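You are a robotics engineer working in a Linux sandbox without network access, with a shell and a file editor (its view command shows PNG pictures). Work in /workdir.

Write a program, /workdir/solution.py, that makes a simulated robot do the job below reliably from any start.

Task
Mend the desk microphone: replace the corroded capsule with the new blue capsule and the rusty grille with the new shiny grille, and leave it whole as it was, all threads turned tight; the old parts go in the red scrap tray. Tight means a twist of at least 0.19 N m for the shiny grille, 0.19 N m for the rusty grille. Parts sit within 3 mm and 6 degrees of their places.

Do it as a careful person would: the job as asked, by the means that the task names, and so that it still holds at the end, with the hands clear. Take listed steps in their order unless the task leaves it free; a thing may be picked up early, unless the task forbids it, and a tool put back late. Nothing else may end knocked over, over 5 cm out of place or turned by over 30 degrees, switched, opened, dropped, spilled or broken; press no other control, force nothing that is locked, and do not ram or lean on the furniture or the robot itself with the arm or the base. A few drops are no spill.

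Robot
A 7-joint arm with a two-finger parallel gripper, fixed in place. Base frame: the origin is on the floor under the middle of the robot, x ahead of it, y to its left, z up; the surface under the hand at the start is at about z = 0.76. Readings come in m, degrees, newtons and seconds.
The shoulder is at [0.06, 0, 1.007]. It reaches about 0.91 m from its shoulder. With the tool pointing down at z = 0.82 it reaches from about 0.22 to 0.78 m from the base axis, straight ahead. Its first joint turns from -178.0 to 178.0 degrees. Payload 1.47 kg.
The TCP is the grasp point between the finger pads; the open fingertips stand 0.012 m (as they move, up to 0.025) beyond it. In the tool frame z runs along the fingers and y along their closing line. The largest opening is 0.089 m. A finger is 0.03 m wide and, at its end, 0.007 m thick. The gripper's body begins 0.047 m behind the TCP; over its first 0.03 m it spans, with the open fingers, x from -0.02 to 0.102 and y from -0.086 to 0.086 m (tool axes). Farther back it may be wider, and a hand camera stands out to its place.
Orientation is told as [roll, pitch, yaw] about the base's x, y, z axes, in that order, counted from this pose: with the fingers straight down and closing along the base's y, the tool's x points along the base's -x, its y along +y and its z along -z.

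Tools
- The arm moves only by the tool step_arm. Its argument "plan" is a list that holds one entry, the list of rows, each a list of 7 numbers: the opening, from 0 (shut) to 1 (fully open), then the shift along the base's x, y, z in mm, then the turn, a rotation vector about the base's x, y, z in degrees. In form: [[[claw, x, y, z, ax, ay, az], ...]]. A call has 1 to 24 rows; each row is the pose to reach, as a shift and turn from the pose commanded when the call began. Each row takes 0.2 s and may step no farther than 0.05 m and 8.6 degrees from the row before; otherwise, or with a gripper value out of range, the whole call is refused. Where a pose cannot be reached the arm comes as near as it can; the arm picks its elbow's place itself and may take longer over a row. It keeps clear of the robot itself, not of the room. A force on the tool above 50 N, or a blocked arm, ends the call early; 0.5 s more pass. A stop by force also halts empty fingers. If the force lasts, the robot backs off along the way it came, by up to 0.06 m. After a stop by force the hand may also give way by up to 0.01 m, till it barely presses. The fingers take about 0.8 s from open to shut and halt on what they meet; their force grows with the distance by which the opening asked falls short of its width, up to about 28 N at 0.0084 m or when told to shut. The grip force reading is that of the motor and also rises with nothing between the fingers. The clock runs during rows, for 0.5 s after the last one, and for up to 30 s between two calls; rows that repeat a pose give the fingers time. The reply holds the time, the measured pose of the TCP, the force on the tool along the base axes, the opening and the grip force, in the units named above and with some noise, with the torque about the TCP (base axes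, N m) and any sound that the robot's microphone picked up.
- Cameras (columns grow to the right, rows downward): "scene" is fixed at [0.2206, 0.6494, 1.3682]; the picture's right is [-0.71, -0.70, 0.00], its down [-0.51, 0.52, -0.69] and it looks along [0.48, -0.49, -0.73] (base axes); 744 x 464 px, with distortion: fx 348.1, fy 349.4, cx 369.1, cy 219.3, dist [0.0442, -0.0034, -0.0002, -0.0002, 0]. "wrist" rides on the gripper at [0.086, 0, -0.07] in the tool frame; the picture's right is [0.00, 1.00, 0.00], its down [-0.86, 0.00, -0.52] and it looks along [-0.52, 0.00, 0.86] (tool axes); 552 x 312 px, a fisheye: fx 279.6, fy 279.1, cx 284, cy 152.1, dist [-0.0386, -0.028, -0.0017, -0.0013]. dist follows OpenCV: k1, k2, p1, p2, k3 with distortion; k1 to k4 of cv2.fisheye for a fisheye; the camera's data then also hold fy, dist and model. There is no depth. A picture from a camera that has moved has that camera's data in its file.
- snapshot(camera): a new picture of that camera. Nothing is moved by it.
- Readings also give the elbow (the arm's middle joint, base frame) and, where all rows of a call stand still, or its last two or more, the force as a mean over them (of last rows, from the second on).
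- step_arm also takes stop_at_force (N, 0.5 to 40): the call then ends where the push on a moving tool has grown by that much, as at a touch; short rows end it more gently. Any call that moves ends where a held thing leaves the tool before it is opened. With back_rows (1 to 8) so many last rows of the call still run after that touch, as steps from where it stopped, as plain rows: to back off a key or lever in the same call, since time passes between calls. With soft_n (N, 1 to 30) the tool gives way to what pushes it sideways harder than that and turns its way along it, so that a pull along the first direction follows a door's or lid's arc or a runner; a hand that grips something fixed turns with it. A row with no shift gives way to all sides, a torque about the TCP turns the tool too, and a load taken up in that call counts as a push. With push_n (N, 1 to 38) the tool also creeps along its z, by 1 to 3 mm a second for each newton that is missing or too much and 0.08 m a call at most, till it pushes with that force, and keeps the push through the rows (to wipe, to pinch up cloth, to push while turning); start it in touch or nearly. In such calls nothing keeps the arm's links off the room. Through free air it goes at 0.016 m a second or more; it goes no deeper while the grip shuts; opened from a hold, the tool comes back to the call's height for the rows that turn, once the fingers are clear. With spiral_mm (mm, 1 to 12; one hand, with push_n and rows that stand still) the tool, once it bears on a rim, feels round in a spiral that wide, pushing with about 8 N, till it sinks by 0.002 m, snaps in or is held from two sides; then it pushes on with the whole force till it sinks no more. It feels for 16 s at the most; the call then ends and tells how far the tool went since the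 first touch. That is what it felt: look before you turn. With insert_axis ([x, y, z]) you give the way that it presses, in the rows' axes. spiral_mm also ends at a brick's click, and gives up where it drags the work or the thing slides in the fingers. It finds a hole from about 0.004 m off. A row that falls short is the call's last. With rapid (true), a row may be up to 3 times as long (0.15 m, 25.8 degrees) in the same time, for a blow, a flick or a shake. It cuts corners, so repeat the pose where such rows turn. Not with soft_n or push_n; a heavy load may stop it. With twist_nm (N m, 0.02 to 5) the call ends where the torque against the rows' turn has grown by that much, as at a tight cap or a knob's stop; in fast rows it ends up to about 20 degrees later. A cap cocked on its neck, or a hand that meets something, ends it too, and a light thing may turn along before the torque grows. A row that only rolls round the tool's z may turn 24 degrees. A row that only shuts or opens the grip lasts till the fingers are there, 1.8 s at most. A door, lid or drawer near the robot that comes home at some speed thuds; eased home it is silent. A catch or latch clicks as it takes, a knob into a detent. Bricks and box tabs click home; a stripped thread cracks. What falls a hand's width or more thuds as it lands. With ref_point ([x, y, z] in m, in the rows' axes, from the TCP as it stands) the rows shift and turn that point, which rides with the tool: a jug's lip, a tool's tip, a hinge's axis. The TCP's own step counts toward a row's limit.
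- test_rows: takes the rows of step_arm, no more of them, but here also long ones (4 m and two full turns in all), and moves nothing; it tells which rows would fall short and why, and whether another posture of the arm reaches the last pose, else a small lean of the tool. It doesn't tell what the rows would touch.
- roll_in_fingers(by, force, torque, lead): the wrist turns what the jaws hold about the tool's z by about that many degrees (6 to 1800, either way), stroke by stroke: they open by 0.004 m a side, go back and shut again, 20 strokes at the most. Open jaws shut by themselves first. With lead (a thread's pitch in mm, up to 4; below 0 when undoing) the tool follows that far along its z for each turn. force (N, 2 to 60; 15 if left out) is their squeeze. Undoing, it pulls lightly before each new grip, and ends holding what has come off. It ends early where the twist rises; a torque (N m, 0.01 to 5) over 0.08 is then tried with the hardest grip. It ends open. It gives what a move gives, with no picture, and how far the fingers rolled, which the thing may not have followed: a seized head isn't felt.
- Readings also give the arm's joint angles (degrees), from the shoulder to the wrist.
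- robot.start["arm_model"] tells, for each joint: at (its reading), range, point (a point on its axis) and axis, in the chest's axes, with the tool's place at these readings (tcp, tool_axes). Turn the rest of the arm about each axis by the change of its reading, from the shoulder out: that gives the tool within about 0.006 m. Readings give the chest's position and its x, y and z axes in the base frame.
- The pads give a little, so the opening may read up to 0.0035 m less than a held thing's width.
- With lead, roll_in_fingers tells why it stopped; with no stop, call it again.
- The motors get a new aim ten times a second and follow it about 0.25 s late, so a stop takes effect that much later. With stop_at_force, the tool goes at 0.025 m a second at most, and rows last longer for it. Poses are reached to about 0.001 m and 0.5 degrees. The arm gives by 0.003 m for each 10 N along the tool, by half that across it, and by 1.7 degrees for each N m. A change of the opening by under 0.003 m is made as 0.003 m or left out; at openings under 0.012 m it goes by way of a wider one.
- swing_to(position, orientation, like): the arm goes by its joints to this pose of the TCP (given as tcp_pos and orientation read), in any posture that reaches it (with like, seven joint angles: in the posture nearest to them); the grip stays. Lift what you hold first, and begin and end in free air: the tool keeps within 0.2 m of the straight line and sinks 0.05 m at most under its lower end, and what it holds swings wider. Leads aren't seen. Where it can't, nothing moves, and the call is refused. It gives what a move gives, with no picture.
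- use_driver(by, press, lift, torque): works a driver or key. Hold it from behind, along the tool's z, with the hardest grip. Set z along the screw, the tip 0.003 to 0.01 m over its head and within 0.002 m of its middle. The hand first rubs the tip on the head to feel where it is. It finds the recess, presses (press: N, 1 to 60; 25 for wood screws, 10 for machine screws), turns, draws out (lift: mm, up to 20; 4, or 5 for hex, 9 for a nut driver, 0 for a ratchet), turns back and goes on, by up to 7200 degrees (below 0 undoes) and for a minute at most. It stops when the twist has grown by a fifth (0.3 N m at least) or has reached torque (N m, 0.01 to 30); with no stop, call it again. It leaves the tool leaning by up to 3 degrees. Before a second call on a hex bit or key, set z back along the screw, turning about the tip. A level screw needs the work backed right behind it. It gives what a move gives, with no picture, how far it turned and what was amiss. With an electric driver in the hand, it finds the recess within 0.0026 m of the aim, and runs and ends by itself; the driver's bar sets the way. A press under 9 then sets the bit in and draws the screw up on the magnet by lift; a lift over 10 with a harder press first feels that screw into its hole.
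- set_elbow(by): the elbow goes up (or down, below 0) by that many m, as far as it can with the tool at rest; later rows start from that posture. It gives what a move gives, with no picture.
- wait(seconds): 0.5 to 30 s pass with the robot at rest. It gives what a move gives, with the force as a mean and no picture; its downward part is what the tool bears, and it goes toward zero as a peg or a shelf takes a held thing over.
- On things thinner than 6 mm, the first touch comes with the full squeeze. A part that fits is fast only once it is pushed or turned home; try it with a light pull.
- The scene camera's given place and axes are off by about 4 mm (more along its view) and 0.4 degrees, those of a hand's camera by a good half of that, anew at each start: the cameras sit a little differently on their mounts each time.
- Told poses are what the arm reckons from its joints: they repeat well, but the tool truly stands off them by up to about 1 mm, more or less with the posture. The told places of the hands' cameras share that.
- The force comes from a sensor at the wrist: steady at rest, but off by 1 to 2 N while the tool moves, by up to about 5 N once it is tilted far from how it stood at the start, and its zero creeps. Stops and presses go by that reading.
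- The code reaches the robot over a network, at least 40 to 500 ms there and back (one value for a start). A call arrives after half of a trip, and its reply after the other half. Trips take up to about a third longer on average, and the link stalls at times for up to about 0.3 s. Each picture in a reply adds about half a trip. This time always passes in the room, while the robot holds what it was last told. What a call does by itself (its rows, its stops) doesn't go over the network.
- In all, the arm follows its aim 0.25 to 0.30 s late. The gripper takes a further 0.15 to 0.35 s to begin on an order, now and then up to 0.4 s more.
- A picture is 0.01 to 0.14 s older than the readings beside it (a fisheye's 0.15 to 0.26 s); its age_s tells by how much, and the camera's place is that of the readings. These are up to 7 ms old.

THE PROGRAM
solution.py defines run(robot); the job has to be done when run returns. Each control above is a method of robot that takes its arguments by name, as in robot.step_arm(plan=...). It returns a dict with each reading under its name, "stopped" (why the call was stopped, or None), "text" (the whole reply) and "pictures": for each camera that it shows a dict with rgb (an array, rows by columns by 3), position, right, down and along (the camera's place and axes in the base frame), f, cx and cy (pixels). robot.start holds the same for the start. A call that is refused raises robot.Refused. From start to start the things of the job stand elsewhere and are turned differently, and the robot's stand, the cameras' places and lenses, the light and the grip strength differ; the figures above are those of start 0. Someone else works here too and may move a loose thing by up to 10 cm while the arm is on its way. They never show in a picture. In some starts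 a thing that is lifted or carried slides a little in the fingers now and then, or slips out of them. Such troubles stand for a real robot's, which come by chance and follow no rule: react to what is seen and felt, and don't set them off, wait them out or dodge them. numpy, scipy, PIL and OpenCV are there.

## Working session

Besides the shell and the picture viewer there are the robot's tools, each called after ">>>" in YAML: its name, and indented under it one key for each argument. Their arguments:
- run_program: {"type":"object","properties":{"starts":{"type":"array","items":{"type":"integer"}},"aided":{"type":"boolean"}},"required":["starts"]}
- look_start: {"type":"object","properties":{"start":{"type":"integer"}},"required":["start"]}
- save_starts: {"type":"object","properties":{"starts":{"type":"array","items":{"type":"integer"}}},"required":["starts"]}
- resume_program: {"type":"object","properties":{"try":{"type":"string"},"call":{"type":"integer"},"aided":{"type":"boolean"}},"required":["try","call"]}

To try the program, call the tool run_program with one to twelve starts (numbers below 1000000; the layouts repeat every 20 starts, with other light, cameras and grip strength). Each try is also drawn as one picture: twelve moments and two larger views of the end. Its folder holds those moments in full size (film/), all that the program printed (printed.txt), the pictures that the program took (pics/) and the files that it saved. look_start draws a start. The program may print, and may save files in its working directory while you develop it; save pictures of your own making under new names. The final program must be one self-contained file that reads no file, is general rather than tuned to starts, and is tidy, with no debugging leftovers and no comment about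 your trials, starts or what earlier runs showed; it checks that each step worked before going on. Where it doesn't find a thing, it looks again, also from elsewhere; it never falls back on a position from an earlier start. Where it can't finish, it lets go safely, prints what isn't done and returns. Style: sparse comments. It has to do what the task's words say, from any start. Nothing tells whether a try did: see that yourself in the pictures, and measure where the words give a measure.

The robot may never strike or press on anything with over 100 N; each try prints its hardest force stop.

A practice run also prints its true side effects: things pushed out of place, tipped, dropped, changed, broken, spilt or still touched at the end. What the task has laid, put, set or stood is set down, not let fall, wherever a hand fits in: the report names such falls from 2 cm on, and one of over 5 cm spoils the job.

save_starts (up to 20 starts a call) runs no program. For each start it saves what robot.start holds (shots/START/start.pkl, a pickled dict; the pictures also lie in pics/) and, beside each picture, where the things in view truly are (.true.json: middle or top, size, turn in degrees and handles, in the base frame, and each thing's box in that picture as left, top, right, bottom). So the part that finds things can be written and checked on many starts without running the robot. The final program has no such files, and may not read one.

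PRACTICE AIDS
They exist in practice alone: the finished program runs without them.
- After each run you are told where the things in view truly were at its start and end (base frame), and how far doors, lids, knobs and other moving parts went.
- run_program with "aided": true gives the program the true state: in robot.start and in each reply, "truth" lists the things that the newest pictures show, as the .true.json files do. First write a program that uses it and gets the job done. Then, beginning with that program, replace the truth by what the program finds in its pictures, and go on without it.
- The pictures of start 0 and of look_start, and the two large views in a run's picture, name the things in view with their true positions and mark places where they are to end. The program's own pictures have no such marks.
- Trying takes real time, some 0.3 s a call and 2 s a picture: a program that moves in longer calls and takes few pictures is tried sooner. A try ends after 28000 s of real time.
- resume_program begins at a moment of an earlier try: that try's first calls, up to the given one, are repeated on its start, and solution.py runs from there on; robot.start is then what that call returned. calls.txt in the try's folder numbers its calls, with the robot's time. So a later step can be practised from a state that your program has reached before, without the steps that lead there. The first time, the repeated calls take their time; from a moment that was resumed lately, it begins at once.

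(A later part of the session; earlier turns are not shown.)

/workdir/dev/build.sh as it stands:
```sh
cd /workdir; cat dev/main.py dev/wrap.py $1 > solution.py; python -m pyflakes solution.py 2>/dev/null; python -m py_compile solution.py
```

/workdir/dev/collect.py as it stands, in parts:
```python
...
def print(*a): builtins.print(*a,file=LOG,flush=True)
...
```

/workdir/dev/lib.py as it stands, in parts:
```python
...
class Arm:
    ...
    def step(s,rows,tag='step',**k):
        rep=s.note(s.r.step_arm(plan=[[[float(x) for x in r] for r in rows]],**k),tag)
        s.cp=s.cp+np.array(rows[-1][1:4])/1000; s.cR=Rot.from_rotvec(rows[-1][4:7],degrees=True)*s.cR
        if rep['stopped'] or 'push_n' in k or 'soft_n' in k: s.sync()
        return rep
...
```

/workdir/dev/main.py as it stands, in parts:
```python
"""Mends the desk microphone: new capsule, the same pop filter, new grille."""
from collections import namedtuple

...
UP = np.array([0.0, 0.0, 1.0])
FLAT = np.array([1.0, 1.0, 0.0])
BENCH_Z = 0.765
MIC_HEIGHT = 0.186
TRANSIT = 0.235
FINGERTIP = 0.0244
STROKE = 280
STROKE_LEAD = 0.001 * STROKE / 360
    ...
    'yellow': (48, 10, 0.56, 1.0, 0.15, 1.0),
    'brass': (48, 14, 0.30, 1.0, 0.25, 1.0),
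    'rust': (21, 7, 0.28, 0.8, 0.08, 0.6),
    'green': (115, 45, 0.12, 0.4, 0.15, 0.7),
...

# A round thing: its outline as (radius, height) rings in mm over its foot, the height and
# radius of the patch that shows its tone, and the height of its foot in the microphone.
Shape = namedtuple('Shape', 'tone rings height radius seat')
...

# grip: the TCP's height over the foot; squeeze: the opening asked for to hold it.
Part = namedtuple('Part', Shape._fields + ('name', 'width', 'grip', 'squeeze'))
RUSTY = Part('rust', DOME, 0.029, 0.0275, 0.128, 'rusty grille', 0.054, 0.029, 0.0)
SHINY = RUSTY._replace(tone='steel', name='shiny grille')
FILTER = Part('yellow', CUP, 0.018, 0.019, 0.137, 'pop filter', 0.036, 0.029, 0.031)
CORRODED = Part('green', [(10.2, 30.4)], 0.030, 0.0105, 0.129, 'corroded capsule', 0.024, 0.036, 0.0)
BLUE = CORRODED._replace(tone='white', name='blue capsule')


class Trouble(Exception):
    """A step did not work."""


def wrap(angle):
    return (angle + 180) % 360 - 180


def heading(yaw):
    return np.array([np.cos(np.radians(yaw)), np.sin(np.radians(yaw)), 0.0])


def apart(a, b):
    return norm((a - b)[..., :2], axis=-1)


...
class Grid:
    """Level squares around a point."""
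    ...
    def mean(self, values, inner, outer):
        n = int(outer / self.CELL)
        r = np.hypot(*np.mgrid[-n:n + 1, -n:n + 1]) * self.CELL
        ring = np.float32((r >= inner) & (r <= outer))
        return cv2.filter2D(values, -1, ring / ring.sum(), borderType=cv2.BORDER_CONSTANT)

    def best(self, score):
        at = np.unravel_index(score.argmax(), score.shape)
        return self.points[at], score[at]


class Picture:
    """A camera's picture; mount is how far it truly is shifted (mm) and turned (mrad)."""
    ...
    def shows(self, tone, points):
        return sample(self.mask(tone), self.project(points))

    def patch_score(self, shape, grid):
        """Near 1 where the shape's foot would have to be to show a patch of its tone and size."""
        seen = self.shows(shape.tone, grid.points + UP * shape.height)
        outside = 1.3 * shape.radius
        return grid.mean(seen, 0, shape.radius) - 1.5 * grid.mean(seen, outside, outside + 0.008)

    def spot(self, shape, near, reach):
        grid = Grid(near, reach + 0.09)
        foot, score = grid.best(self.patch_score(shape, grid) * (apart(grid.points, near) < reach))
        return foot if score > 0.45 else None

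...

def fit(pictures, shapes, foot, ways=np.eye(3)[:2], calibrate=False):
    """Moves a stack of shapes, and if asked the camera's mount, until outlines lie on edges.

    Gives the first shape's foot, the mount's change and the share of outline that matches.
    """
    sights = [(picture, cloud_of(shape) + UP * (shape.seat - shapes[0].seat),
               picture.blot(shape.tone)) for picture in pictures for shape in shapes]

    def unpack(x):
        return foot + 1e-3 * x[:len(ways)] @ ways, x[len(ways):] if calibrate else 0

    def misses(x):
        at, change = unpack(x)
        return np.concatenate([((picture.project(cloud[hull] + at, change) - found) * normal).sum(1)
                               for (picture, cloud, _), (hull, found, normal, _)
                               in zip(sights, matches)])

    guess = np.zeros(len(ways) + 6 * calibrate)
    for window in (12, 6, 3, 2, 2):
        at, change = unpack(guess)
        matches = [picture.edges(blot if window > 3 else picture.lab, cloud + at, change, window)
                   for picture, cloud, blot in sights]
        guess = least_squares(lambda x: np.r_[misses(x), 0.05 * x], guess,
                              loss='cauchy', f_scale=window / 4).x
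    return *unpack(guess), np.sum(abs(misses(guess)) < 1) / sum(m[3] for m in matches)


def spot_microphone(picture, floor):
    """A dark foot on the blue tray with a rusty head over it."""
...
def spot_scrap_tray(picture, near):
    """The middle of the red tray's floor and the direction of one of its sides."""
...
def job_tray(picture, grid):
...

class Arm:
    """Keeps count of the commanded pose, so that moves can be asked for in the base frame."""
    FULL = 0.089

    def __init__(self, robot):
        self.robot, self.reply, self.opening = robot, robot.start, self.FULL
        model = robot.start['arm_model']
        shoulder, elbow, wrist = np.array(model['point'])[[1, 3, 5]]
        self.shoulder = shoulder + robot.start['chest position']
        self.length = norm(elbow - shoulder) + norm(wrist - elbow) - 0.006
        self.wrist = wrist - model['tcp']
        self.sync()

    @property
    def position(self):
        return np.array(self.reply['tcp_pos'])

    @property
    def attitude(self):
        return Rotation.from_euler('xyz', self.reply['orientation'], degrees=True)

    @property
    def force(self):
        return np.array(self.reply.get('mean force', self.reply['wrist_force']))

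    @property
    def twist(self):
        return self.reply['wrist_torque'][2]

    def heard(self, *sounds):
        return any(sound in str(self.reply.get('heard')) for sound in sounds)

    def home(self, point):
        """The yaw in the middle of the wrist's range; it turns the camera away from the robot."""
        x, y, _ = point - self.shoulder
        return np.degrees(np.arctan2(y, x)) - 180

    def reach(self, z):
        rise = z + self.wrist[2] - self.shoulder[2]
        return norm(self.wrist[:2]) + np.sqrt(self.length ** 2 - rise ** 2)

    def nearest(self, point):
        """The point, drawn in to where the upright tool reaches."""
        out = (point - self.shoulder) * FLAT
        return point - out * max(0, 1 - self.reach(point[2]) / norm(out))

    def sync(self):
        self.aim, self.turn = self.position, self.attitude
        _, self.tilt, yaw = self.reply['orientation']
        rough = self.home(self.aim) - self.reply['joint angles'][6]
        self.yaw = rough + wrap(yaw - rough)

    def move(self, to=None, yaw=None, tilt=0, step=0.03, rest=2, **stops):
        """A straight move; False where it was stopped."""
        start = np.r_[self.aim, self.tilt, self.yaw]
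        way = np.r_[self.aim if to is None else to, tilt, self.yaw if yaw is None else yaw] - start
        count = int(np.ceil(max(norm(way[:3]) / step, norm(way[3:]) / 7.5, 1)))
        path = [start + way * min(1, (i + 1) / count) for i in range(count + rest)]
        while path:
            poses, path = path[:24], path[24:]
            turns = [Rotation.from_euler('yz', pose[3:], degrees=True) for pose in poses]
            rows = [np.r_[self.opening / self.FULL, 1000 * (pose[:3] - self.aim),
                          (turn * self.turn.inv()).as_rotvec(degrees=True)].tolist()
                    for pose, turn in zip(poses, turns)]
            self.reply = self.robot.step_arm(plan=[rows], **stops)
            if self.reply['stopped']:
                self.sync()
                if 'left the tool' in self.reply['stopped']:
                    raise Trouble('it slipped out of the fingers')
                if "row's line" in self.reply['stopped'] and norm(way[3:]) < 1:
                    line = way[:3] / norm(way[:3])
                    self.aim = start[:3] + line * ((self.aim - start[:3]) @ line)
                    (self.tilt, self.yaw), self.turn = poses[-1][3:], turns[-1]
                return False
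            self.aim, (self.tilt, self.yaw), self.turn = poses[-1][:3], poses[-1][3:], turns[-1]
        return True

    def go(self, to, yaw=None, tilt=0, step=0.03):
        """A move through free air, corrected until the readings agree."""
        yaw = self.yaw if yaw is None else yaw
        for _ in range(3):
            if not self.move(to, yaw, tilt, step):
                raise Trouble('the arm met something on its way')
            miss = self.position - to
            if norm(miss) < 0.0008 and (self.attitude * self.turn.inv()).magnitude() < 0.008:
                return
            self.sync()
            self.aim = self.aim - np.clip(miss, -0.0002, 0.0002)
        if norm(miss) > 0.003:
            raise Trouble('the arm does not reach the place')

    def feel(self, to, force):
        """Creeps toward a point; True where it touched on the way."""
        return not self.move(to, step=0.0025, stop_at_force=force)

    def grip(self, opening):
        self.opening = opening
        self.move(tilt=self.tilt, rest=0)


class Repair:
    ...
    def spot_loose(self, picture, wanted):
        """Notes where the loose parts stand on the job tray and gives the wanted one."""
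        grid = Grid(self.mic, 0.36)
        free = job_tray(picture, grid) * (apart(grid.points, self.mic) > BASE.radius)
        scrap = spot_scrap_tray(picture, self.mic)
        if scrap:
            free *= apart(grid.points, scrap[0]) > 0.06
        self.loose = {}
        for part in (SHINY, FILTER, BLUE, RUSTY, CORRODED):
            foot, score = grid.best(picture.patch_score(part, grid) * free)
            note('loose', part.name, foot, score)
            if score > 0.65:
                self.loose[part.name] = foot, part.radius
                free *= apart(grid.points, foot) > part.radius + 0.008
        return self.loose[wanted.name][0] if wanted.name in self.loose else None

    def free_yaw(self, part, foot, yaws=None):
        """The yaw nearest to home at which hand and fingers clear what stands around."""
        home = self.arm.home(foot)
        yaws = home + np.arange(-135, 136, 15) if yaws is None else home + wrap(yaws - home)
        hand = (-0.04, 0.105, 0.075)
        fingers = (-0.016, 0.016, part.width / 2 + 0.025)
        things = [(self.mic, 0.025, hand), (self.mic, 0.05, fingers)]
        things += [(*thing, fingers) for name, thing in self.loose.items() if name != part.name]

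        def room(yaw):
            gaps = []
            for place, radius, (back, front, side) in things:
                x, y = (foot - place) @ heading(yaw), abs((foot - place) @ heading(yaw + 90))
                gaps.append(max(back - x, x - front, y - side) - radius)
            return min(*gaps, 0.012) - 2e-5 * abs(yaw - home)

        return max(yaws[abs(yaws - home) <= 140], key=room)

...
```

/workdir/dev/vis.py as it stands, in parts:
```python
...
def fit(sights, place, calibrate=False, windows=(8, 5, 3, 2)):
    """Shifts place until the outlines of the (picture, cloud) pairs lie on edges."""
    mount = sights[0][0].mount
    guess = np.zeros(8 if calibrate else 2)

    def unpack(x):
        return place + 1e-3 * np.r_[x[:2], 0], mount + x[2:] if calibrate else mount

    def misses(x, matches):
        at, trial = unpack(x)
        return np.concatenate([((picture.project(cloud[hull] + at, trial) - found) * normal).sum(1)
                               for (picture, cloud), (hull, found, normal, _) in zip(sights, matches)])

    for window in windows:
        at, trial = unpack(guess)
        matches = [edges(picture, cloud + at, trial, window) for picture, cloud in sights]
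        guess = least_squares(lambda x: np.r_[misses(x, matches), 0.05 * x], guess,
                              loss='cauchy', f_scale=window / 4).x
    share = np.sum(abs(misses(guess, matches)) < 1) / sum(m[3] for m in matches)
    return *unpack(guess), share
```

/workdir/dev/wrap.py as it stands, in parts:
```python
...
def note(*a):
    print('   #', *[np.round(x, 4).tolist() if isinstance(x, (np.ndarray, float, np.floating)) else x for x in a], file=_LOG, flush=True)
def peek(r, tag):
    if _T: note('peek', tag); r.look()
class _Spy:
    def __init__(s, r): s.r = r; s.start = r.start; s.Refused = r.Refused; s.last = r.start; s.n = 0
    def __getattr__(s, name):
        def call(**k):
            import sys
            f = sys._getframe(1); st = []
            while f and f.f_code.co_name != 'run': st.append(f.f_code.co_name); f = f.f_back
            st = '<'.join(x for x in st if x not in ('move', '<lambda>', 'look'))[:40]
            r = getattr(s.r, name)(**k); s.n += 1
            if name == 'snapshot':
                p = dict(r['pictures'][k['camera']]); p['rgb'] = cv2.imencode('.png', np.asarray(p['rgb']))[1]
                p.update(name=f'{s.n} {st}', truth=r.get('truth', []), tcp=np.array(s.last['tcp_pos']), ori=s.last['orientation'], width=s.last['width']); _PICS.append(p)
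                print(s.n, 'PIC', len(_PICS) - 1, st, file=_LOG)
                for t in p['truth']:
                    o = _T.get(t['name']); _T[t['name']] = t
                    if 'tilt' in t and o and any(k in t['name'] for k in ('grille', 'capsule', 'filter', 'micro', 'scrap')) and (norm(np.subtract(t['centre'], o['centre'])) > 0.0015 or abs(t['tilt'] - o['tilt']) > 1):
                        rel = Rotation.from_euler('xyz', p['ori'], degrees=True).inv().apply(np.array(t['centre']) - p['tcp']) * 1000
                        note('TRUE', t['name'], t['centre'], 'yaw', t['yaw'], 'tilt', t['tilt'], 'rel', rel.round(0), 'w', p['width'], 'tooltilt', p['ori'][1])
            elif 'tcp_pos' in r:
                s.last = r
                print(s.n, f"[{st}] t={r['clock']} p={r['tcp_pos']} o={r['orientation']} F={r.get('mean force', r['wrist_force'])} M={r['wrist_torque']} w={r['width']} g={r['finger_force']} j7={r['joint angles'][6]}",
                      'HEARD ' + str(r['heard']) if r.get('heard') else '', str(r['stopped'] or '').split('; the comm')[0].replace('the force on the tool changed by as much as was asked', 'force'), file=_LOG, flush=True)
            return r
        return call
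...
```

```bash
cd /workdir; for f in runs/01[45]_start*/log.txt; do grep "\[pull_off" $f | sed -E 's/.*F=\[.*, (.*)\] M.*/\1/' | sort -n | head -1; done | tr '\n' ' '; echo; grep -A3 -B1 "landed shiny" runs/015_start18/log.txt runs/015_start24/log.txt -h | cut -c1-170; python - <<'EOF'
s=open('/workdir/dev/main.py').read()
head=s[:s.index('class Arm:')]
head=head.replace("""# grip: the TCP's height over the foot; squeeze: the opening asked for to hold it.
Part = namedtuple('Part', Shape._fields + ('name', 'width', 'grip', 'squeeze'))
RUSTY = Part('rust', DOME, 0.029, 0.0275, 0.128, 'rusty grille', 0.054, 0.029, 0.0)
SHINY = RUSTY._replace(tone='steel', name='shiny grille')
FILTER = Part('yellow', CUP, 0.018, 0.019, 0.137, 'pop filter', 0.036, 0.029, 0.031)
CORRODED = Part('green', [(10.2, 30.4)], 0.030, 0.0105, 0.129, 'corroded capsule', 0.024, 0.036, 0.0)
BLUE = CORRODED._replace(tone='white', name='blue capsule')
""","")
a=head.index('# A round thing'); b=head.index('class Trouble')
head=head[:a]+'''
class Part(NamedTuple):
    """A round part. Heights count from its foot."""
    name: str
    tone: str
    rings: tuple           # its outline as (radius, height) in mm
    height: float          # of the patch that shows its tone
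    radius: float          # of that patch
    seat: float = 0.0      # how high its foot stands in the whole microphone
    top: float = 0.0
    width: float = 0.0
    grip: float = 0.0      # height of the TCP that holds it
    squeeze: float = 0.0   # the opening asked for to hold it


DOME = tuple((27.7 * np.cos(t), 26.2 + 32.8 * np.sin(t)) for t in np.linspace(0, 1.5, 20))
CUP = (*((18, z) for z in np.linspace(0, 28, 10)), (15.1, 32.2))
BASE = Part('microphone', 'dark', ((59.7, 4), (59.7, 12)), height=0.012, radius=0.060)
RUSTY = Part('rusty grille', 'rust', DOME, height=0.029, radius=0.0275,
             seat=0.128, top=0.058, width=0.054, grip=0.029)
FILTER = Part('pop filter', 'yellow', CUP, height=0.018, radius=0.019,
              seat=0.137, top=0.032, width=0.036, grip=0.027, squeeze=0.030)
CORRODED = Part('corroded capsule', 'green', ((10.2, 30.4),), height=0.030, radius=0.0105,
                seat=0.129, top=0.030, width=0.024, grip=0.035)
SHINY = RUSTY._replace(name='shiny grille', tone='steel')
BLUE = CORRODED._replace(name='blue capsule', tone='white')


'''+head[b:]
head=head.replace("from collections import namedtuple","from typing import NamedTuple").replace("MIC_HEIGHT = 0.186\n","").replace("    'brass': (48, 14, 0.30, 1.0, 0.25, 1.0),\n","")
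head=head.replace("calibrate=False):","calibrate=False, windows=(12, 6, 3, 2, 2)):").replace("for window in (12, 6, 3, 2, 2):","for window in windows:")
head=head.replace("shapes","parts").replace("shape's","part's").replace("(shape)","(part)").replace("shape.","part.").replace("self, shape","self, part").replace("for shape in","for part in").replace("(shape, grid)","(part, grid)")
body='''class Arm:
    """Keeps count of the commanded pose, so that moves can be asked for in the base frame."""
    FULL = 0.089

    def __init__(self, robot):
        self.robot, self.reply, self.opening = robot, robot.start, self.FULL
        model = robot.start['arm_model']
        shoulder, elbow, wrist = np.array(model['point'])[[1, 3, 5]]
        self.shoulder = shoulder + robot.start['chest position']
        self.length = norm(elbow - shoulder) + norm(wrist - elbow) - 0.006
        self.wrist = wrist - model['tcp']
        self.sync()

    @property
    def position(self):
        return np.array(self.reply['tcp_pos'])

    @property
    def attitude(self):
        return Rotation.from_euler('xyz', self.reply['orientation'], degrees=True)

    @property
    def force(self):
        return np.array(self.reply.get('mean force', self.reply['wrist_force']))

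    @property
    def twist(self):
        return self.reply['wrist_torque'][2]

    def heard(self, *sounds):
        return any(sound in str(self.reply.get('heard')) for sound in sounds)

    def holds(self, part):
        return abs(self.reply['width'] - part.width) < 0.004 and self.opening < part.width

    def home(self, point):
        """The yaw in the middle of the wrist's range; it turns the camera away from the robot."""
        x, y, _ = point - self.shoulder
        return np.degrees(np.arctan2(y, x)) - 180

    def reach(self, z):
        rise = z + self.wrist[2] - self.shoulder[2]
        return norm(self.wrist[:2]) + np.sqrt(self.length ** 2 - rise ** 2)

    def nearest(self, point):
        """The point, drawn in to where the upright tool reaches."""
        out = (point - self.shoulder) * FLAT
        return point - out * max(0, 1 - self.reach(point[2]) / norm(out))

    def sync(self):
        self.aim, self.turn = self.position, self.attitude
        _, self.tilt, yaw = self.reply['orientation']
        rough = self.home(self.aim) - self.reply['joint angles'][6]
        self.yaw = rough + wrap(yaw - rough)

    def send(self, rows, **stops):
        plan = [[self.opening / self.FULL, *map(float, row)] for row in rows]
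        self.reply = self.robot.step_arm(plan=[plan], **stops)
        if self.reply['stopped']:
            self.sync()
            if 'left the tool' in self.reply['stopped']:
                raise Trouble('it slipped out of the fingers')
        return self.reply['stopped']

    def move(self, to=None, yaw=None, tilt=0, step=0.03, **stops):
        """A straight move that ends at rest; False where it was stopped."""
        start = np.r_[self.aim, self.tilt, self.yaw]
        way = np.r_[self.aim if to is None else to, tilt, self.yaw if yaw is None else yaw] - start
        count = int(np.ceil(max(norm(way[:3]) / step, norm(way[3:]) / 8, 1)))
        path = [start + way * min(1, (i + 1) / count) for i in range(count + 2)]
        while path:
            poses, path = path[:24], path[24:]
            turns = [Rotation.from_euler('yz', pose[3:], degrees=True) for pose in poses]
            rows = [np.r_[1000 * (pose[:3] - self.aim), (turn * self.turn.inv()).as_rotvec(degrees=True)]
                    for pose, turn in zip(poses, turns)]
            stopped, end = self.send(rows, **stops), poses[-1]
            if stopped and "row's line" not in stopped:
                return False
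            if stopped:
                end = start + way * ((self.position - start[:3]) @ way[:3]) / (way[:3] @ way[:3])
                path = []
            self.aim, (self.tilt, self.yaw), self.turn = end[:3], end[3:], turns[-1]
        return not stopped

    def go(self, to, yaw=None, tilt=0, step=0.03):
        """A move through free air, corrected until the readings agree."""
        yaw = self.yaw if yaw is None else yaw
        for _ in range(3):
            if not self.move(to, yaw, tilt, step):
                raise Trouble('the arm met something on its way')
            miss = self.position - to
            if norm(miss) < 0.0008 and (self.attitude * self.turn.inv()).magnitude() < 0.008:
                return
            self.sync()
            self.aim = self.aim - np.clip(miss, -0.0002, 0.0002)
        if norm(miss) > 0.003:
            raise Trouble('the arm does not reach the place')

    def feel(self, to, force):
        """Creeps toward a point; True where it touched on the way."""
        return not self.move(to, step=0.0025, stop_at_force=force)

    def grip(self, opening):
        self.opening = min(opening, self.FULL)
        self.send([np.zeros(6)] * 3)


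class Repair:
    def __init__(self, robot):
        self.robot, self.arm = robot, Arm(robot)
        self.mount = np.zeros(6)
        self.mic = UP * BENCH_Z
        self.carried = None
        self.loose = {}

    # Getting about and looking

    def look(self):
        return Picture(self.robot.snapshot(camera='wrist')['pictures']['wrist'], self.mount)

    def above(self, point, height):
        return self.arm.nearest(point * FLAT + UP * (self.mic[2] + height))

    def rise(self):
        arm = self.arm
        if arm.aim[2] < self.mic[2] + 0.08:
            arm.go(self.above(arm.aim, 0.10), step=0.015)
        if arm.aim[2] < self.mic[2] + TRANSIT - 0.005:
            arm.go(self.above(arm.aim, TRANSIT))

    def travel(self, point, yaw):
        self.rise()
        if not self.carried:
            self.arm.opening = 0.07
        self.arm.go(self.above(point, TRANSIT), yaw)

    def overview(self, point):
        self.rise()
        if not self.carried:
            self.arm.opening = Arm.FULL
        self.arm.go(self.above(point, 0.325), self.arm.home(point), tilt=20)
        return self.look()

    def search(self, name, spot):
        """Looks from over the microphone, then from around it, until spot gives an answer."""
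        home = self.arm.home(self.mic)
        for shift, side in ((0, 0), (0.14, 90), (0.14, -90), (0.12, 0)):
            found = spot(self.overview(self.mic + shift * heading(home + side)))
            if found is not None:
                return found
        raise Trouble(f'{name} is nowhere to be seen')

    def find_microphone(self):
        arm = self.arm
        scene = self.robot.snapshot(camera='scene')['pictures']['scene']
        guesses = [spot_microphone(picture, self.mic[2])
                   for picture in (Picture(scene, np.zeros(6)), self.look())]
        places = [place for place, score in sorted(guesses, key=lambda g: -g[1]) if score > 0.2]
        places += [arm.shoulder - 0.5 * heading(arm.home(arm.aim) + turn) for turn in (0, 35, -35)]
        for place in places:
            foot, score = spot_microphone(self.overview(place), self.mic[2])
            note('coarse', score)
            if score > 0.2 and self.calibrate(foot):
                return
        raise Trouble('it is nowhere to be seen')

    def calibrate(self, foot):
        """Views from all round the microphone give its axis and the camera's true mount."""
        arm, pictures = self.arm, []
        for turn, height in ((0, 0.275), (120, 0.22), (0, 0.22), (-120, 0.22)):
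            arm.go(self.above(foot, height), arm.home(foot) + turn)
            pictures.append(self.look())
        foot, _, share = fit(pictures, [BASE, RUSTY], foot, calibrate=True)
        if share < 0.5 or any(picture.spot(BASE, foot, 0.012) is None for picture in pictures):
            return False
        self.mic = foot
        foot = foot + UP * self.feel_top(RUSTY)
        self.mic, change, share = fit(pictures, [BASE, RUSTY], foot, calibrate=True)
        self.mount = self.mount + change
        note('calibrate', self.mic, self.mount, share)
        return share > 0.5

    def feel_top(self, part):
        """By a light touch: how far the microphone's top is over where the part's should be."""
        arm, top = self.arm, self.mic + UP * (part.seat + part.top + FINGERTIP)
        arm.go(top + UP * 0.025)
        arm.grip(0)
        arm.feel(top - UP * 0.012, 4)
        proud = arm.position[2] - top[2]
        arm.go(top + UP * 0.025)
        note('crown', proud)
        return proud

    def over_microphone(self):
        """Goes over the microphone and finds its axis anew."""
        for _ in range(4):
            self.travel(self.mic, self.arm.home(self.mic))
            picture = self.look()
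            foot = picture.spot(BASE, self.mic, 0.015)
            if foot is not None:
                foot, _, share = fit([picture], [BASE], foot)
                note('mic', foot, share)
            if foot is None or share < 0.45:
                foot = self.search('the microphone', lambda p: p.spot(BASE, self.mic, 0.15))
            elif apart(foot, self.mic) < 0.004:
                self.mic = foot
                return picture
            self.mic = foot
        raise Trouble('the microphone is not seen clearly')

    def bears(self, part, expected):
        """Whether the part is uppermost on the microphone; a touch settles a surprise."""
        picture = self.over_microphone()
        top = Grid(self.mic + UP * (part.seat + part.top), part.radius / 2)
        note('bears', part.name, expected, picture.shows(part.tone, top.points).mean())
        if (picture.shows(part.tone, top.points).mean() > 0.4) == expected:
            return expected
        return self.feel_top(part) > -0.005

    def spot_loose(self, picture):
        """Notes where loose parts stand on the job tray."""
        grid = Grid(self.mic, 0.36)
        free = job_tray(picture, grid) * (apart(grid.points, self.mic) > BASE.radius)
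        scrap = spot_scrap_tray(picture, self.mic)
        if scrap:
            free *= apart(grid.points, scrap[0]) > 0.06
        self.loose = {}
        for part in (SHINY, FILTER, BLUE, RUSTY, CORRODED):
            foot, score = grid.best(picture.patch_score(part, grid) * free)
            note('loose', part.name, foot, score)
            if score > 0.65:
                self.loose[part] = foot
                free *= apart(grid.points, foot) > part.radius + 0.008
        return self.loose

    def spot_free(self, picture):
        """A bare place on the job tray with room for the hand."""
        self.spot_loose(picture)
        grid = Grid(self.mic, 0.3)
        bare = np.uint8(picture.shows('blue', grid.points) > 0.5) * job_tray(picture, grid)
        room = cv2.distanceTransform(bare, cv2.DIST_L2, 5) * grid.CELL
        stretch = apart(grid.points, self.arm.shoulder)
        fits = (room > 0.03) & (stretch < self.arm.reach(self.mic[2] + TRANSIT))
        score = np.minimum(room, 0.045) + 0.5 * np.minimum(apart(grid.points, self.mic), 0.13)
        place, score = grid.best((score - 0.02 * stretch) * fits)
        return place if score > 0 else None

    def free_yaw(self, part, foot, yaws=None):
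        """The yaw nearest to home at which hand and fingers clear what stands around."""
        home = self.arm.home(foot)
        yaws = home + (np.arange(-135, 136, 15) if yaws is None else wrap(yaws - home))
        hand = (-0.04, 0.105, 0.075)
        fingers = (-0.016, 0.016, part.width / 2 + 0.025)
        things = [(self.mic, 0.025, hand), (self.mic, 0.05, fingers)]
        things += [(place, other.radius, fingers) for other, place in self.loose.items() if other != part]

        def room(yaw):
            gaps = []
            for place, radius, (back, front, side) in things:
                x, y = (foot - place) @ heading(yaw), abs((foot - place) @ heading(yaw + 90))
                gaps.append(max(back - x, x - front, y - side) - radius)
            return min(*gaps, 0.012) - 2e-5 * abs(yaw - home)

        return max(yaws[abs(yaws - home) <= 140], key=room)

    # Taking parts and putting them down

    def close_on(self, part):
        self.arm.grip(part.squeeze)
        if not self.arm.holds(part):
            raise Trouble('the fingers did not get hold of it')

    def let_go(self, part):
        self.arm.grip(part.width + 0.012)
        self.carried = None

    def regrip(self, part, point, yaw=None):
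        self.let_go(part)
        self.arm.move(point)
        self.arm.go(point, yaw)
        self.close_on(part)

    def grasp(self, part, foot):
        arm = self.arm
        arm.go(foot + UP * (part.top + 0.035))
        arm.grip(part.width + 0.015)
        if not arm.move(foot + UP * part.grip, stop_at_force=5):
            raise Trouble('the fingers met something on the way down')
        self.close_on(part)

    def lift(self, part, height):
        self.carried = part
        self.arm.go(self.arm.position + UP * height, step=0.006)
        if not self.arm.holds(part):
            raise Trouble('it slipped out of the fingers')

    def fetch(self, part):
        """Picks a loose part up, after a last look from close by."""
        for _ in range(4):
            foot = self.search(f'the {part.name}', lambda p: self.spot_loose(p).get(part))
            self.travel(foot, self.free_yaw(part, foot))
            self.arm.go(self.above(foot, part.grip + 0.06))
            picture = self.look()
            foot = picture.spot(part, foot, 0.012)
            if foot is None:
                continue
            foot, _, share = fit([picture], [part], foot)
            note('fetch', part.name, foot, share)
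            if share > 0.5:
                self.grasp(part, foot)
                return self.lift(part, 0.03)
        raise Trouble('it is not seen clearly')

    def unscrew(self, part):
        arm, home = self.arm, self.arm.home(self.mic)
        self.travel(self.mic, home - STROKE / 2)
        self.grasp(part, self.mic + UP * part.seat)
        point = arm.aim
        arm.move(yaw=arm.yaw + 3)
        for _ in range(8):
            point = point + UP * STROKE_LEAD
            if not arm.move(point, home + STROKE / 2):
                raise Trouble('it does not turn')
            if not arm.feel(point + UP * 0.008, 5):
                return self.lift(part, 0.045)
            self.regrip(part, point, home - STROKE / 2)
        raise Trouble('it does not come off its thread')

    def pull(self, limit):
        """Draws upward in small steps; False where the pull passes the limit first."""
        arm = self.arm
        start, zero = arm.aim, arm.force[2]
        for _ in range(40):
            arm.move(arm.aim + UP * 0.0015)
            if zero - arm.force[2] > limit:
                break
            if arm.position[2] > start[2] + 0.005:
                if zero - arm.force[2] < 8:
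                    return True
                break
        arm.move(start, step=0.003)
        return False

    def pull_off(self, part):
        self.grasp(part, self.mic + UP * part.seat)
        if not self.pull(36):
            raise Trouble('it sticks')
        self.lift(part, 0.035)

    def take(self, part, fitted):
        if not self.bears(part, fitted):
            self.fetch(part)
        elif part in (RUSTY, SHINY):
            self.unscrew(part)
        else:
            self.pull_off(part)

    def set_down(self, part, foot):
        arm = self.arm
        arm.go(foot + UP * (part.grip + 0.045))
        peek(self, 'down')
        if not arm.feel(foot + UP * (part.grip - 0.012), 3):
            raise Trouble('nothing was felt under it')
        note('landed', arm.position - foot - UP * part.grip)
        self.let_go(part)
        arm.go(self.above(foot, part.grip + 0.08), step=0.015)
        if self.look().spot(part, foot, 0.03) is None:
            raise Trouble('it is not seen where it was put')

    def scrap(self, part):
        """Sets the held part down in its own half of the red tray."""
        arm = self.arm
        self.travel(arm.aim, arm.home(arm.aim))
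        for _ in range(4):
            middle, angle = (spot_scrap_tray(self.look(), self.mic)
                             or self.search('the scrap tray', lambda p: spot_scrap_tray(p, self.mic)))
            yaw = self.free_yaw(part, middle, angle + np.arange(0, 360, 90))
            side = heading(yaw + 90)
            foot = (middle + heading(yaw) * (-0.025 if part is RUSTY else 0.031)
                    + side * np.clip((self.mic - middle) @ side, -0.007, 0.007))
            there = apart(foot, arm.aim) < 0.01 and abs(arm.tilt) < 1
            self.travel(foot, yaw)
            if there:
                return self.set_down(part, foot)
        raise Trouble('the scrap tray is not seen clearly')

    def park(self, part):
        self.travel(self.mic, self.arm.home(self.mic))
        foot = self.spot_free(self.look())
        for _ in range(4):
            if foot is not None:
                note('park', foot)
                self.travel(foot, self.free_yaw(part, foot))
                if self.look().shows('blue', Grid(foot, 0.02).points).mean() > 0.97:
                    return self.set_down(part, foot)
            foot = self.search('a free place', self.spot_free)
        raise Trouble('no place stays free for it')

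    # Fitting parts

    def bear_down(self, force):
        """Goes on down in small steps until the force lasts."""
        arm = self.arm
        zero = self.zero
        for _ in range(20):
            arm.move(arm.aim - UP * 0.001)
            if arm.force[2] - zero[2] > force:
                return

    def seen_foot(self, part):
        """Where the held part's foot is, as it may have slid down in the fingers."""
        picture, foot = self.look(), self.arm.position - UP * part.grip
        ways = np.array([UP, heading(self.arm.yaw + 90)])
        seen, _, share = max((fit([picture], [part], foot - UP * drop, ways, windows=(3, 2))
                              for drop in np.arange(0, 0.017, 0.0015)), key=lambda result: result[2])
        note('slid', seen - foot, share)
        return seen if share > 0.6 else foot

    def lower_on(self, part, rim, rest):
        """Lowers the held part on the microphone, and tries beside that where it lands on a rim.

        rim and rest: how far over its seat the part stands when it has missed, and when it has not.
        """
        arm, seat = self.arm, self.mic + UP * (part.seat + part.grip)
        for shift, side in [(0, 0)] + [(r, a) for r in (0.002, 0.004) for a in (0, 180, 90, 270)]:
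            target = seat + shift * heading(arm.yaw + side) + offset(part, arm)
            arm.go(target + UP * (max(rim, 0.042 * (part is SHINY)) + 0.02))
            self.zero = arm.force
            arm.feel(target - UP * 0.01, 4)
            self.bear_down(2.5)
            proud = arm.position[2] - seat[2]
            note('landed', arm.position - seat)
            slid = proud > rest + 0.002
            if slid and part is BLUE:
                proud = self.seen_foot(part)[2] + part.grip - seat[2]
            if proud < rim - 0.004:
                if slid:
                    self.regrip(part, seat + UP * rest)
                    self.bear_down(2.5)
                self.carried = None
                return
            arm.move(target + UP * (rim + 0.02))
        raise Trouble('it does not go down on its seat')

    def press_in(self, part):
        """Pushes until the capsule snaps in, making up for the arm's sideways give."""
        arm = self.arm
        self.lower_on(part, rim=0.008, rest=0.001)
        inward = heading(arm.home(self.mic))
        start = arm.position
        for _ in range(30):
            load = arm.force - self.zero
            if arm.heard('snap', 'click') or load[2] > 40:
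                break
            arm.move(arm.aim + 0.002 * (0.3 * inward - UP) + 0.00015 * load * FLAT)
        snapped = arm.heard('snap', 'click')
        arm.move(start - UP * 0.0015, step=0.004)
        if not snapped and self.pull(3):
            self.lift(part, 0.035)
            raise Trouble('it did not snap in')

    def slip_on(self, part):
        self.lower_on(part, rim=0.022, rest=0.0)
        start = self.arm.position
        self.bear_down(6)
        self.arm.move(start)

    def screw_on(self, part):
        arm, home = self.arm, self.arm.home(self.mic)
        arm.go(arm.aim, home + STROKE / 2)
        zero = arm.twist
        self.lower_on(part, rim=0.03, rest=0.0035)
        point = self.mic * FLAT + UP * arm.position[2]
        arm.move(point - UP * 0.001)
        for stroke in range(8):
            point = point - UP * STROKE_LEAD
            if not arm.move(point - UP * 0.0005, home - STROKE / 2, twist_nm=0.1):
                if stroke == 0:
                    raise Trouble('it sits askew on its thread')
                if arm.yaw < home - STROKE / 2 + 60:
                    self.regrip(part, point, home)
                if self.tighten(zero):
                    return
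            self.regrip(part, point, home + STROKE / 2)
        raise Trouble('its thread does not take')

    def tighten(self, zero):
        """Turns on in ever smaller steps; False where the twist does not build up."""
        arm = self.arm
        last = arm.yaw - 55
        while arm.yaw > last:
            twist = arm.twist - zero
            if twist > TIGHT:
                return True
            if not arm.move(yaw=arm.yaw - np.interp(twist, [0.18, 0.28], [3, 0.5])):
                raise Trouble('the hand met something')
        return arm.twist - zero > 0.25

    # The job

    def remove(self, part, put_away):
        self.take(part, fitted=True)
        put_away(part)

    def install(self, part, fasten):
        self.take(part, fitted=False)
        self.over_microphone()
        fasten(part)
        self.let_go(part)
        if abs(self.feel_top(part)) > 0.002:
            raise Trouble('it does not sit at its proper height')

    def free_hand(self):
        """Sets a carried part down, lets go of anything else, and comes up."""
        arm = self.arm
        if self.carried and arm.holds(self.carried):
            self.park(self.carried)
        self.carried = None
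        if arm.reply['width'] > arm.opening:
            arm.grip(arm.reply['width'] + 0.012)
        self.rise()

    def attempt(self, name, step, *arguments):
        """Tries a step three times at most; True once it has worked."""
        for _ in range(3):
            try:
                note('STEP', name)
                step(*arguments)
                return True
            except (Trouble, self.robot.Refused) as trouble:
                print(f'Trying to {name}: {trouble}.')
                note('TROUBLE', name, trouble)
                peek(self, 'trouble')
            try:
                self.free_hand()
            except (Trouble, self.robot.Refused) as trouble:
                print(f'Trying to free the hand: {trouble}.')
        return False


def run(robot):
    repair = Repair(robot)
    steps = [
        ('find the microphone', repair.find_microphone),
        ('scrap the rusty grille', repair.remove, RUSTY, repair.scrap),
        ('lift the pop filter off', repair.remove, FILTER, repair.park),
        ('scrap the corroded capsule', repair.remove, CORRODED, repair.scrap),
        ('press the blue capsule in', repair.install, BLUE, repair.press_in),
        ('put the pop filter back', repair.install, FILTER, repair.slip_on),
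        ('screw the shiny grille tight', repair.install, SHINY, repair.screw_on),
    ]
    while steps and repair.attempt(*steps[0]):
        steps.pop(0)
    repair.attempt('move the hand clear', repair.overview, repair.arm.aim)
    print('Not done: ' + '; '.join(step[0] for step in steps) if steps else 'The microphone is mended.')
    finish(repair)
'''
open('/workdir/dev/main.py','w').write(head+body)
w=open('/workdir/dev/wrap.py').read()
w=w.replace("class _Spy:","""def offset(part, arm): return 0
def finish(r):
    a = r.arm; h = a.home(a.aim); a.go(a.shoulder * FLAT - 0.3 * heading(h) + UP * 1.1, h, tilt=-15)
class _Spy:""")
open('/workdir/dev/wrap.py','w').write(w)
EOF
sh dev/build.sh; grep -n "shape" dev/main.py | grep -v "\.shape"
```

```text
-9.66 -6.67 -9.87 -9.4 -8.97 -9.46 -9.44 -8.76 -10.48 -8.6 -9.02 -9.39 -9.1 -8.77 -13.67 -9.77 
208 [feel<lower_on<screw_on<install] t=437.9 p=[0.482, 0.4109, 0.9269] o=[0.0, 0.2, 4.1] F=[3.7, 1.6, -0.4] M=[0.01, 0.27, 0.0] w=0.0528 g=27.7 j7=-134.7  stopped in row 
   # landed shiny grille [0.0009, 0.0002, 0.0048]
209 [screw_on<install] t=446.9 p=[0.4809, 0.4108, 0.9263] o=[0.0, 0.2, -172.9] F=[0.3, -0.1, 0.0] M=[0.05, 0.11, 0.03] w=0.0528 g=28.0 j7=34.8  
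210 [screw_on<install] t=452.2 p=[0.4814, 0.4112, 0.9261] o=[-0.1, 0.2, 84.2] F=[1.43, 2.41, -0.57] M=[0.05, 0.11, 0.06] w=0.0528 g=28.0 j7=133.4  
211 [grip<let_go<stroke_back<screw_on<install] t=453.8 p=[0.4814, 0.4109, 0.926] o=[0.0, 0.2, 84.2] F=[0.98, 0.67, -0.16] M=[0.03, 0.13, 0.02] w=0.0655 g=0.0 j7=133.5  
--
206 [feel<lower_on<screw_on<install] t=402.4 p=[0.4819, 0.4111, 0.9265] o=[-0.2, 0.1, 4.3] F=[-0.7, -0.4, 0.6] M=[-0.01, -0.13, 0.01] w=0.0528 g=27.3 j7=-137.0  stopped i
   # landed shiny grille [-0.0007, 0.0005, 0.0048]
207 [screw_on<install] t=410.0 p=[0.4829, 0.4112, 0.9261] o=[-0.3, 0.2, -172.6] F=[1.3, 2.3, -0.5] M=[0.04, -0.06, 0.03] w=0.0528 g=27.2 j7=32.1  
208 [screw_on<install] t=414.0 p=[0.4826, 0.4104, 0.9258] o=[-0.3, 0.2, 84.3] F=[-1.38, -0.91, 0.3] M=[0.05, -0.09, 0.0] w=0.0528 g=27.2 j7=130.3  
209 [grip<let_go<stroke_back<screw_on<install] t=415.4 p=[0.4824, 0.4104, 0.9248] o=[-0.3, 0.2, 84.3] F=[-1.08, -0.67, 0.52] M=[0.09, -0.12, 0.0] w=0.0655 g=0.0 j7=130.2 
```

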